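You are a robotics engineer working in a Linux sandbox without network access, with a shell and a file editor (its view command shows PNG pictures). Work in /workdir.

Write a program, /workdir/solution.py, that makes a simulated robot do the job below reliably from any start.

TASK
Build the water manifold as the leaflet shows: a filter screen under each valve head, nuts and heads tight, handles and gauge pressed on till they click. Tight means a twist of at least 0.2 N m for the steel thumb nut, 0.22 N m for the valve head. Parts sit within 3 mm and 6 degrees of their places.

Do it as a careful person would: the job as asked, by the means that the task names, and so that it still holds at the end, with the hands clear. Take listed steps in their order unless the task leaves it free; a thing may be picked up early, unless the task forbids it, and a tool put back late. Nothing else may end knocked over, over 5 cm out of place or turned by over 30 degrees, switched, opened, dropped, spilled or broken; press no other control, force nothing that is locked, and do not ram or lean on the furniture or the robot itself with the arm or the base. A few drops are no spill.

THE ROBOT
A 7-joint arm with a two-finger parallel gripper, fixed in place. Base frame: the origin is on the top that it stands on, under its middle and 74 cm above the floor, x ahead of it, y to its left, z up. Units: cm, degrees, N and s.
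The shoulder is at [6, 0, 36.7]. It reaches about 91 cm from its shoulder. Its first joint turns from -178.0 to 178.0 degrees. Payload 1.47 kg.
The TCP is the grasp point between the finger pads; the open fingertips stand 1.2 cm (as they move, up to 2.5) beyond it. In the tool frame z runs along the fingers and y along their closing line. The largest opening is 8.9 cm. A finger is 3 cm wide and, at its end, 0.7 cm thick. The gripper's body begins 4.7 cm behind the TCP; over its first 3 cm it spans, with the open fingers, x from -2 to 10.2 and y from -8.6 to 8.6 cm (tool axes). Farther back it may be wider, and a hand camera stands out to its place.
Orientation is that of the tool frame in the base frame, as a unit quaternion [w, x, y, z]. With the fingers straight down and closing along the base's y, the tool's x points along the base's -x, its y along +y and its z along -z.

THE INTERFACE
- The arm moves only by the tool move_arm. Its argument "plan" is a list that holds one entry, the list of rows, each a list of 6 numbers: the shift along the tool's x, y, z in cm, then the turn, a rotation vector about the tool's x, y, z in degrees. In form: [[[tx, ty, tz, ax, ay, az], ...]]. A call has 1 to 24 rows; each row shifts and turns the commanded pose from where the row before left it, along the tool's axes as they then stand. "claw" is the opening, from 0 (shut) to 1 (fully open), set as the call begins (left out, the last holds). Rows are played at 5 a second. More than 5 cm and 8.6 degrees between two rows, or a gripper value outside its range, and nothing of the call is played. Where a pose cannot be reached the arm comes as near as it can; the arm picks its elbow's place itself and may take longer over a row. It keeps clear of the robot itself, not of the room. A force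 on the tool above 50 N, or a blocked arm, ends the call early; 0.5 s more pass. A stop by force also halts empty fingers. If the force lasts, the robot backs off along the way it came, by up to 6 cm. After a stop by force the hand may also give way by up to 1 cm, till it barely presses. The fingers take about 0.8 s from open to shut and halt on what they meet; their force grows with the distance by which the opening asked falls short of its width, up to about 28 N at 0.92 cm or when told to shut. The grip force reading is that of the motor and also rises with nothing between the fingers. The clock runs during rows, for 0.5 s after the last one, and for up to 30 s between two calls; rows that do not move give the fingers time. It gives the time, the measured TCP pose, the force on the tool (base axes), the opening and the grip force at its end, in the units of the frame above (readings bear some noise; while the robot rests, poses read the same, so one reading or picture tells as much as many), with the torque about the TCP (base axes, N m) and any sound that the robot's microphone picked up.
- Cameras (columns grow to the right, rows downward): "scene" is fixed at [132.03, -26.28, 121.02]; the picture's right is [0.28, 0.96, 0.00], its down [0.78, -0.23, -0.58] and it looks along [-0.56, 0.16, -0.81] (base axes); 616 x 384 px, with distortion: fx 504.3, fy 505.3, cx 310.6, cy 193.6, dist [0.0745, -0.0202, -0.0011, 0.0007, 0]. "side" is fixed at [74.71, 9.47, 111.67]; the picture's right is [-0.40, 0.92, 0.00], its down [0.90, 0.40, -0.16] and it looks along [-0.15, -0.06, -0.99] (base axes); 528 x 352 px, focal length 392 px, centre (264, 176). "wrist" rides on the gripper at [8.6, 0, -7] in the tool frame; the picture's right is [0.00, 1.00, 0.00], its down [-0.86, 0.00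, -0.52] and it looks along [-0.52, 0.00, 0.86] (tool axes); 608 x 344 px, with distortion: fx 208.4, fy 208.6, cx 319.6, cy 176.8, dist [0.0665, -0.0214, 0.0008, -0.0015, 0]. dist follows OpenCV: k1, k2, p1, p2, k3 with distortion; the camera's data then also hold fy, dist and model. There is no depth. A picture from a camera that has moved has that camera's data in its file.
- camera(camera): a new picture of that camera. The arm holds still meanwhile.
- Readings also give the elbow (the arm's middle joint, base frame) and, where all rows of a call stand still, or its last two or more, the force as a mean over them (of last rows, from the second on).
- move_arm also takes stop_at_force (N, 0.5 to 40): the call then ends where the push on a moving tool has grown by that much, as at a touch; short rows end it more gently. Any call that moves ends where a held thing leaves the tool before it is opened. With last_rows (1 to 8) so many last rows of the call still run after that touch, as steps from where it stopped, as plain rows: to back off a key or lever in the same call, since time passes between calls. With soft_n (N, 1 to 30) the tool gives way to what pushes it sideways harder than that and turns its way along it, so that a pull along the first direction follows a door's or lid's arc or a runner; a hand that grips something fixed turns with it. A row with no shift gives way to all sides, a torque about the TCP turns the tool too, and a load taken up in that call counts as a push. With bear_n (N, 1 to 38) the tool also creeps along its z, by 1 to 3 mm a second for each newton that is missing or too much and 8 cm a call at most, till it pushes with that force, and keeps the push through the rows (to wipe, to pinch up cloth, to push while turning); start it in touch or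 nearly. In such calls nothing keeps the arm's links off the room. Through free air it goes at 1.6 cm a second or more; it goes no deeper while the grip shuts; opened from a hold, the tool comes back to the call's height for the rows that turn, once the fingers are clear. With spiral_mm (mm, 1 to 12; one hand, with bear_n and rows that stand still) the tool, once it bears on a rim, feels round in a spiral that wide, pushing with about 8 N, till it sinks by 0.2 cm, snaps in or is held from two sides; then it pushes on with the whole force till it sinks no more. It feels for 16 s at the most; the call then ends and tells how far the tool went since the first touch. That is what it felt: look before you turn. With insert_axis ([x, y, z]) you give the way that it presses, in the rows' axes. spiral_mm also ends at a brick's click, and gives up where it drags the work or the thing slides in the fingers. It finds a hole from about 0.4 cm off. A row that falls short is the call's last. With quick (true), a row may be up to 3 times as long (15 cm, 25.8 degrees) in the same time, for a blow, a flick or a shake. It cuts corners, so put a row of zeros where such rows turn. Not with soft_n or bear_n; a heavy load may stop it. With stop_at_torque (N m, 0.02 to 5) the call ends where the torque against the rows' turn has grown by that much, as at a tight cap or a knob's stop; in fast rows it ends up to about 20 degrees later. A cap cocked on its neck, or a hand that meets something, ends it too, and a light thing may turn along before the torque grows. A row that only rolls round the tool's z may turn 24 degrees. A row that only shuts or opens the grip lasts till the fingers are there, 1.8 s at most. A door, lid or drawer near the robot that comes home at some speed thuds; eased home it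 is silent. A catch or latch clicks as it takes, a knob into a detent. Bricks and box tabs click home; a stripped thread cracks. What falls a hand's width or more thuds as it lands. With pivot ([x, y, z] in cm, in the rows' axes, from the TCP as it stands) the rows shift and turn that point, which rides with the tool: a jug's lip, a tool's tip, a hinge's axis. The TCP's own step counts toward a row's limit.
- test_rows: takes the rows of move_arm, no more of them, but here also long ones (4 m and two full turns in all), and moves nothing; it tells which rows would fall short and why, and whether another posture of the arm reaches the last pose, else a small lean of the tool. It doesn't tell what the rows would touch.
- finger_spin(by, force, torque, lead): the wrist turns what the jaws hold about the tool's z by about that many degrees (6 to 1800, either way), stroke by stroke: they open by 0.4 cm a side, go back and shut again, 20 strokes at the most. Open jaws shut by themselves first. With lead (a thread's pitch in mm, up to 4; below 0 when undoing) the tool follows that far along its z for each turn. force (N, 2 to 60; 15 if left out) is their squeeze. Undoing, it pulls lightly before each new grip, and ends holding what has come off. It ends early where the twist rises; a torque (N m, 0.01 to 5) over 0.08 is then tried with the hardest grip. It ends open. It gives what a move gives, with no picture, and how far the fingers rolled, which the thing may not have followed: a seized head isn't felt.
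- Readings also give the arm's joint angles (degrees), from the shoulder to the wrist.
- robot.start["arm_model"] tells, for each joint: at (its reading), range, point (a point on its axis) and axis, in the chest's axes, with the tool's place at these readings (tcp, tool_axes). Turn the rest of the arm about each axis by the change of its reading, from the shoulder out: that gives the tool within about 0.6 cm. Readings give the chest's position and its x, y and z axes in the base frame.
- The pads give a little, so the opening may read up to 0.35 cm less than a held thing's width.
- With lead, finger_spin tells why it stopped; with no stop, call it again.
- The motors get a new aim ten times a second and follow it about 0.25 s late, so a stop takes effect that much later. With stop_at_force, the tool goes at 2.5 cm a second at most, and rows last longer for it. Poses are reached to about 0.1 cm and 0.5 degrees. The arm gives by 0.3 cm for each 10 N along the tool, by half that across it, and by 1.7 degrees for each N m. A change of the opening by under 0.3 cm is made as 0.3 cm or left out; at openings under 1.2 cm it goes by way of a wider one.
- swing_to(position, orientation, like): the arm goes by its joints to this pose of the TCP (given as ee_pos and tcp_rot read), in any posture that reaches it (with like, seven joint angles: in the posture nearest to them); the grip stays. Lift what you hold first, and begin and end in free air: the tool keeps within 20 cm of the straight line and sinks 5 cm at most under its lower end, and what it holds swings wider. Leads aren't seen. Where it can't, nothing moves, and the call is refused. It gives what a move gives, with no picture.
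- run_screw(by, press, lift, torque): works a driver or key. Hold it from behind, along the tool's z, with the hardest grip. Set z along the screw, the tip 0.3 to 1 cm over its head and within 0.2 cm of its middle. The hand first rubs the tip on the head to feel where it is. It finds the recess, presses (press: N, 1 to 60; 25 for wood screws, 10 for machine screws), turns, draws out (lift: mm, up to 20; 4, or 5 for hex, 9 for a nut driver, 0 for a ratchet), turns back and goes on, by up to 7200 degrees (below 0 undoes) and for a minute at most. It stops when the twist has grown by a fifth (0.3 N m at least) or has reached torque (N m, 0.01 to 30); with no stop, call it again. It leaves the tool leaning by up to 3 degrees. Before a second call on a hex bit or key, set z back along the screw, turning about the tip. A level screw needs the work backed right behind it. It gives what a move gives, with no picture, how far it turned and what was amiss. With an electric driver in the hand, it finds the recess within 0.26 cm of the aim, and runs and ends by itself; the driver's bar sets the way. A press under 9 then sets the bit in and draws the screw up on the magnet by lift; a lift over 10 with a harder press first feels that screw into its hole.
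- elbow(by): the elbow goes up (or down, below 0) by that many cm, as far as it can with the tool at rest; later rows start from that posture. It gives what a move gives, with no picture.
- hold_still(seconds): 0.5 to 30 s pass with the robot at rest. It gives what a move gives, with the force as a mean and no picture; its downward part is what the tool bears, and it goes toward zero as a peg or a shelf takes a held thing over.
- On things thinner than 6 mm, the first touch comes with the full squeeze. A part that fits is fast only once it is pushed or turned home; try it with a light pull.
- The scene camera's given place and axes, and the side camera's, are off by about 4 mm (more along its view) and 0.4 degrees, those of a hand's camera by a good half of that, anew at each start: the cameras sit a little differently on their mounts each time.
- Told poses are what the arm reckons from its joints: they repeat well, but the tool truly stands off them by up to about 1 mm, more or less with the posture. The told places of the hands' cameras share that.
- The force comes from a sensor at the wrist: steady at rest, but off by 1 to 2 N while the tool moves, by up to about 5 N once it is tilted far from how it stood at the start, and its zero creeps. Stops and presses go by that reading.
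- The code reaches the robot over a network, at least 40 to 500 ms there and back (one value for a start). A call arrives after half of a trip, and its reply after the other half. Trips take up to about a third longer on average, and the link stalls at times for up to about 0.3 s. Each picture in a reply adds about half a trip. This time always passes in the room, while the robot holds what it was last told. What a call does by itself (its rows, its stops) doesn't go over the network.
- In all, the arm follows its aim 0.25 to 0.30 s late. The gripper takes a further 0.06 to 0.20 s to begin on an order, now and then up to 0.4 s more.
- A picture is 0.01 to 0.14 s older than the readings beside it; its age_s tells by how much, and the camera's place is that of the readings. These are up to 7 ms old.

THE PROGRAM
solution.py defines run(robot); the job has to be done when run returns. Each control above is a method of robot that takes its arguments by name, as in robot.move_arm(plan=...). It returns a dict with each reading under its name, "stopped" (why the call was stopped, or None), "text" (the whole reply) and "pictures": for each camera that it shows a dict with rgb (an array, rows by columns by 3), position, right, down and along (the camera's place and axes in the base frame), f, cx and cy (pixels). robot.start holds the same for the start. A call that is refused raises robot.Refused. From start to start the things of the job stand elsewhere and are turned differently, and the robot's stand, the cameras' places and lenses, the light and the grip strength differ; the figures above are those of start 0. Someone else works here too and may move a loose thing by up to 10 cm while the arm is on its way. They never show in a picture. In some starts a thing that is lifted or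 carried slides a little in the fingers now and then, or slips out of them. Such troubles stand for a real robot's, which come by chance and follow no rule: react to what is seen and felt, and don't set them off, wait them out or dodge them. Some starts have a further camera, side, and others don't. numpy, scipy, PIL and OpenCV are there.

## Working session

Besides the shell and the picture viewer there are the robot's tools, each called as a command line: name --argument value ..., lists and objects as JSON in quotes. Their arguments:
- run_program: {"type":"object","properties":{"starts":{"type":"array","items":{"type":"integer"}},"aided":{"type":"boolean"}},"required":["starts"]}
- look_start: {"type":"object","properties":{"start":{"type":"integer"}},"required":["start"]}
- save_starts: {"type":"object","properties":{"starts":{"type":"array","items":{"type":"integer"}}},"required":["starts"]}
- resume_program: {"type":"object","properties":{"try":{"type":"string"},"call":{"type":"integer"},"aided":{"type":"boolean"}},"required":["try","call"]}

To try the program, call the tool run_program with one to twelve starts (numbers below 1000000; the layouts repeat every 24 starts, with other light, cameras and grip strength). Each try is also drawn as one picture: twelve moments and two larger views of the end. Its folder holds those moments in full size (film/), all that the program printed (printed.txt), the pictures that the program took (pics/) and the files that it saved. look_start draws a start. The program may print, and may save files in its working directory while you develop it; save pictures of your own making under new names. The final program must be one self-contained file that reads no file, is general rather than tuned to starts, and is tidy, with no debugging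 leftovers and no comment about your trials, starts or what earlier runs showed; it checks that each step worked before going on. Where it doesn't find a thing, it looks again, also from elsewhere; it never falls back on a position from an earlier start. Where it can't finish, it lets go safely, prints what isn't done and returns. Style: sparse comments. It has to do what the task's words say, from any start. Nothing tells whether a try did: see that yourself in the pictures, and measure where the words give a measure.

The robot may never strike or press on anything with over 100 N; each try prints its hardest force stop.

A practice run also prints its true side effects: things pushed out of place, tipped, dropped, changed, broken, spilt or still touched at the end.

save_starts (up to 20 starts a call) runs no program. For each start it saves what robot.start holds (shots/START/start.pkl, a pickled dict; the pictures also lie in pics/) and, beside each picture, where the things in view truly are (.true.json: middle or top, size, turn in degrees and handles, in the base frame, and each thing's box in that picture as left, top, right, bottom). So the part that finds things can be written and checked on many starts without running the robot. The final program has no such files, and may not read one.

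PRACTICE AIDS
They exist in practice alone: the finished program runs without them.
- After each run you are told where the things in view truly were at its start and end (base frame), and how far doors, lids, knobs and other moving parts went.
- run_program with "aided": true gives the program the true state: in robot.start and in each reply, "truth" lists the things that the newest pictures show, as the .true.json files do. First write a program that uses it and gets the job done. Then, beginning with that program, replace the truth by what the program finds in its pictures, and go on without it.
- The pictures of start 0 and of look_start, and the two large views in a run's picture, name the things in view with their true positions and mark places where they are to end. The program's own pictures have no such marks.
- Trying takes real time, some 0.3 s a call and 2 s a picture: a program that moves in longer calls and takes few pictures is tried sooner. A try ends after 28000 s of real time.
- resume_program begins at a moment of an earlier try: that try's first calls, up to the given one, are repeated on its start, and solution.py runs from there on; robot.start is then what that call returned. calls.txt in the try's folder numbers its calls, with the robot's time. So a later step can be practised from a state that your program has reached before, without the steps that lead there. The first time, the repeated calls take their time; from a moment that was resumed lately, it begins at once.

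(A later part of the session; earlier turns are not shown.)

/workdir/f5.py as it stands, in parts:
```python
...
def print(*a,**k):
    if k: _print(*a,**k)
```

View /workdir/tmp/end038.png

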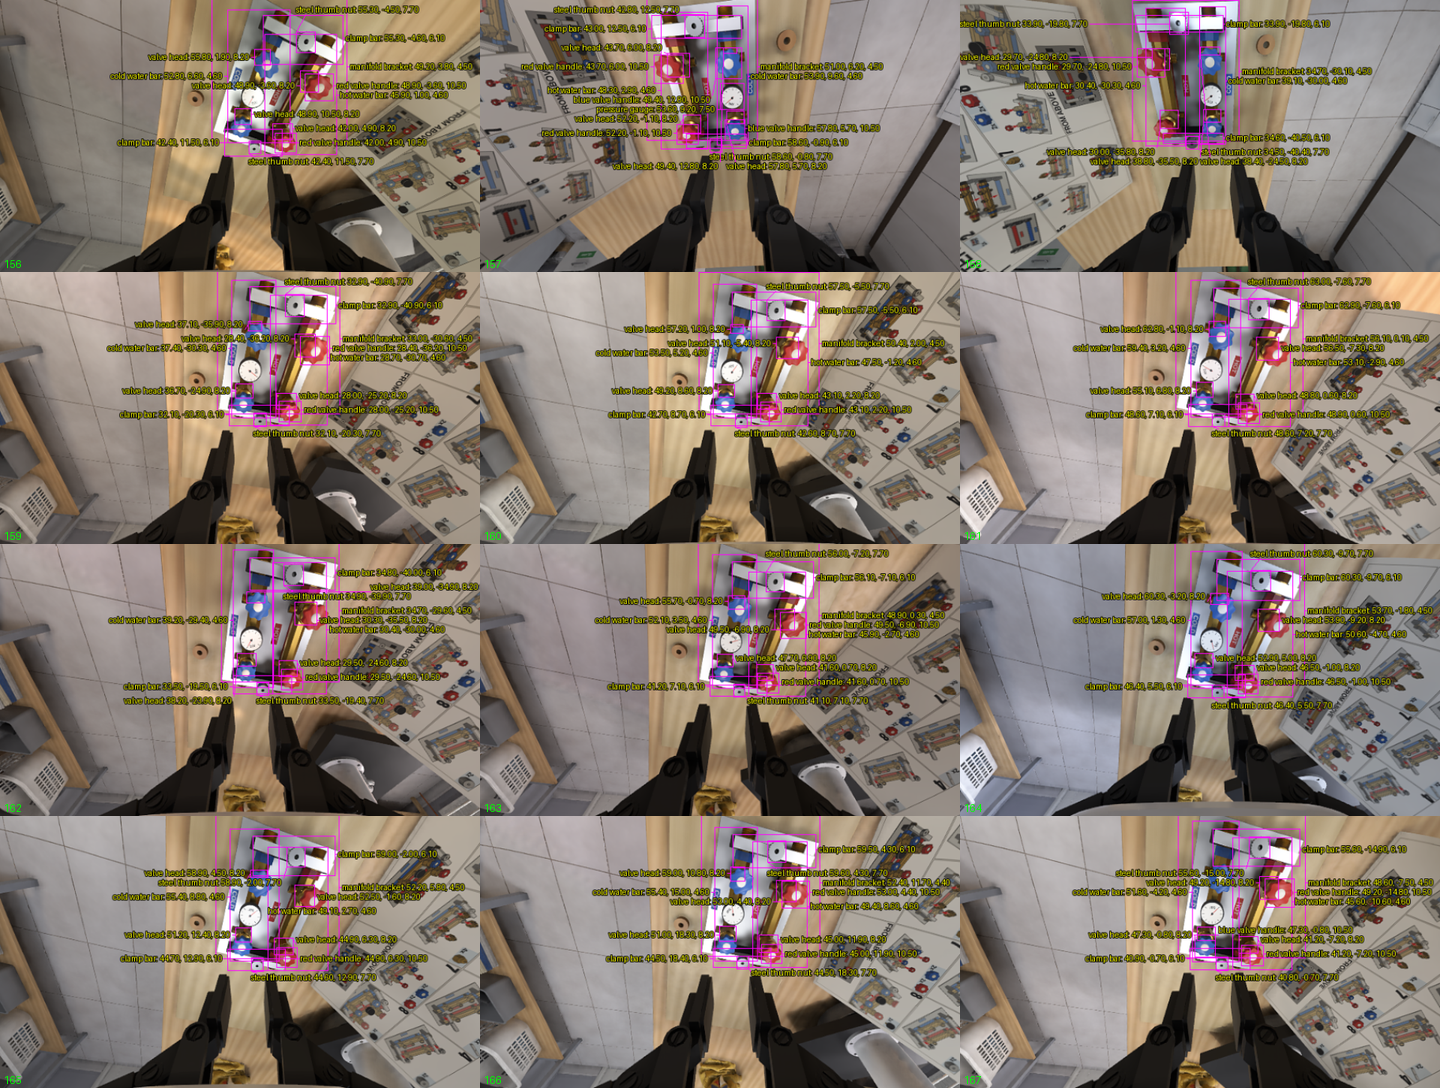

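```bash
cd /workdir && for d in runs/037_start*; do echo -n "${d: -3}: snaps $(grep -c 'heard: snap' $d/log.txt) torque $(grep -c 'torque asked' $d/log.txt); "; done; echo; python - <<'EOF'
import numpy as np
# bracket x y yaw | hot | cold | clamps | nuts | heads
D={156:"49.2 3.8 129 45.9 1.0 52.8 6.6 55.3 -4.6 42.4 11.5 55.3 -4.5 42.4 11.5 48.9 10.5 48.9 -3.6 42.0 4.9 55.8 1.9",
157:"51.0 6.2 140 48.3 2.9 53.9 9.6 43.0 12.5 58.6 -0.9 42.8 12.5 58.6 -0.8 43.7 6.0 52.2 -1.1 57.8 5.7 49.4 12.8",
158:"34.7 -30.1 92 30.4 -30.3 39.1 -30.0 33.9 -19.8 34.6 -40.5 34.5 -40.4 33.9 -19.8 30.0 -35.8 38.4 -24.5 29.7 -24.8 38.8 -35.5",
159:"33.0 -30.6 92 28.7 -30.7 37.4 -30.3 32.1 -20.3 32.9 -40.9 32.9 -40.9 32.1 -20.3 28.0 -25.2 28.4 -36.2 36.7 -24.9 37.1 -35.9",
160:"50.4 2.0 136 47.5 -1.2 53.5 5.2 42.7 8.7 57.5 -5.5 57.5 -5.5 42.6 8.7 43.1 2.2 51.1 -5.4 57.2 1.0 49.2 8.6",
161:"56.1 0.1 134 53.1 -2.9 59.4 3.2 62.9 -7.6 48.6 7.1 63.0 -7.6 48.6 7.2 48.8 0.6 56.5 -7.3 55.1 6.8 62.8 -1.1",
162:"34.7 -29.6 94 30.4 -30.0 39.2 -29.4 33.5 -19.5 34.8 -40.0 34.9 -39.9 33.5 -19.4 38.2 -23.9 30.3 -35.5 29.5 -24.6 39.0 -34.9",
163:"48.9 0.3 136 45.9 -2.7 52.1 3.5 41.2 7.1 56.1 -7.1 56.0 -7.2 41.1 7.1 49.5 -6.9 47.7 6.9 41.6 0.7 55.7 -0.7",
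164:"53.7 -1.8 132 50.6 -4.7 57.0 1.3 46.4 5.5 60.3 -9.7 60.3 -9.7 46.4 5.5 53.9 -9.2 52.9 5.0 46.5 -1.0 60.3 -3.2",
165:"52.2 5.8 134 49.1 2.7 55.4 8.8 44.7 12.9 59.0 -2.0 58.9 -2.0 44.6 12.9 44.9 6.3 51.2 12.4 52.5 -1.6 58.9 4.5",
166:"52.4 11.7 137 49.4 8.6 55.4 15.0 59.5 4.3 44.5 18.4 44.5 18.3 59.6 4.3 45.0 11.9 53.0 4.4 51.0 18.3 59.0 10.8",
167:"48.6 -7.5 136 45.6 -10.6 51.6 -4.2 40.9 -0.7 55.6 -14.9 40.8 -0.7 55.6 -15.0 41.2 -7.2 49.2 -14.8 47.3 -0.8 55.2 -8.4"}
places=np.array([(0,3.85),(0,-4.95),(10.3,0),(-10.3,0)]+[(x,y) for x in(5.5,-5.5) for y in(4.4,-4.4)])
for s,t in D.items():
    v=np.array(t.split(),float); a=np.radians(v[2]); R=np.array([[np.cos(a),-np.sin(a)],[np.sin(a),np.cos(a)]])
    p=(v[3:].reshape(-1,2)-v[:2])@R-(0,.5)
    print(s,'mm off',(10*np.linalg.norm(p[:,None]-places,axis=2).min(1)).round(1))
EOF
cmp solution.py runs/038_start156/solution.py && echo same-as-run
```

```text
144: snaps 5 torque 6; 145: snaps 5 torque 6; 146: snaps 0 torque 2; 147: snaps 5 torque 6; 148: snaps 5 torque 6; 149: snaps 5 torque 6; 150: snaps 5 torque 6; 151: snaps 5 torque 6; 152: snaps 5 torque 6; 153: snaps 5 torque 6; 154: snaps 5 torque 6; 155: snaps 5 torque 6; 
156 mm off [1.  1.4 0.8 0.7 0.2 0.7 1.3 0.6 1.1 1.3]
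157 mm off [1.  0.4 2.2 1.  0.6 0.3 0.7 1.4 0.9 1.3]
158 mm off [0.7 0.7 0.6 1.  0.6 0.6 0.3 0.3 0.9 0.4]
159 mm off [0.7 1.5 0.5 0.4 0.4 0.5 1.2 1.2 0.7 0.6]
160 mm off [1.4 0.1 1.1 0.4 0.4 1.  1.1 1.6 1.4 0.5]
161 mm off [1.3 1.  0.6 0.6 1.2 0.4 0.7 1.1 0.4 0.9]
162 mm off [1.  1.3 1.4 1.5 0.2 0.4 0.6 1.3 1.6 0.9]
163 mm off [1.3 1.1 0.6 1.8 0.4 0.4 1.5 0.5 1.2 1.4]
164 mm off [1.3 1.2 0.4 1.2 1.2 0.4 1.6 1.  1.2 0.8]
165 mm off [0.8 0.9 0.4 0.4 1.  0.9 0.7 0.7 0.4 0.9]
166 mm off [0.9 0.6 0.9 0.5 0.6 0.1 0.5 0.9 0.4 0.8]
167 mm off [0.4 1.3 0.6 1.3 0.4 0.6 0.4 0.7 0.9 1.3]
same-as-run
```

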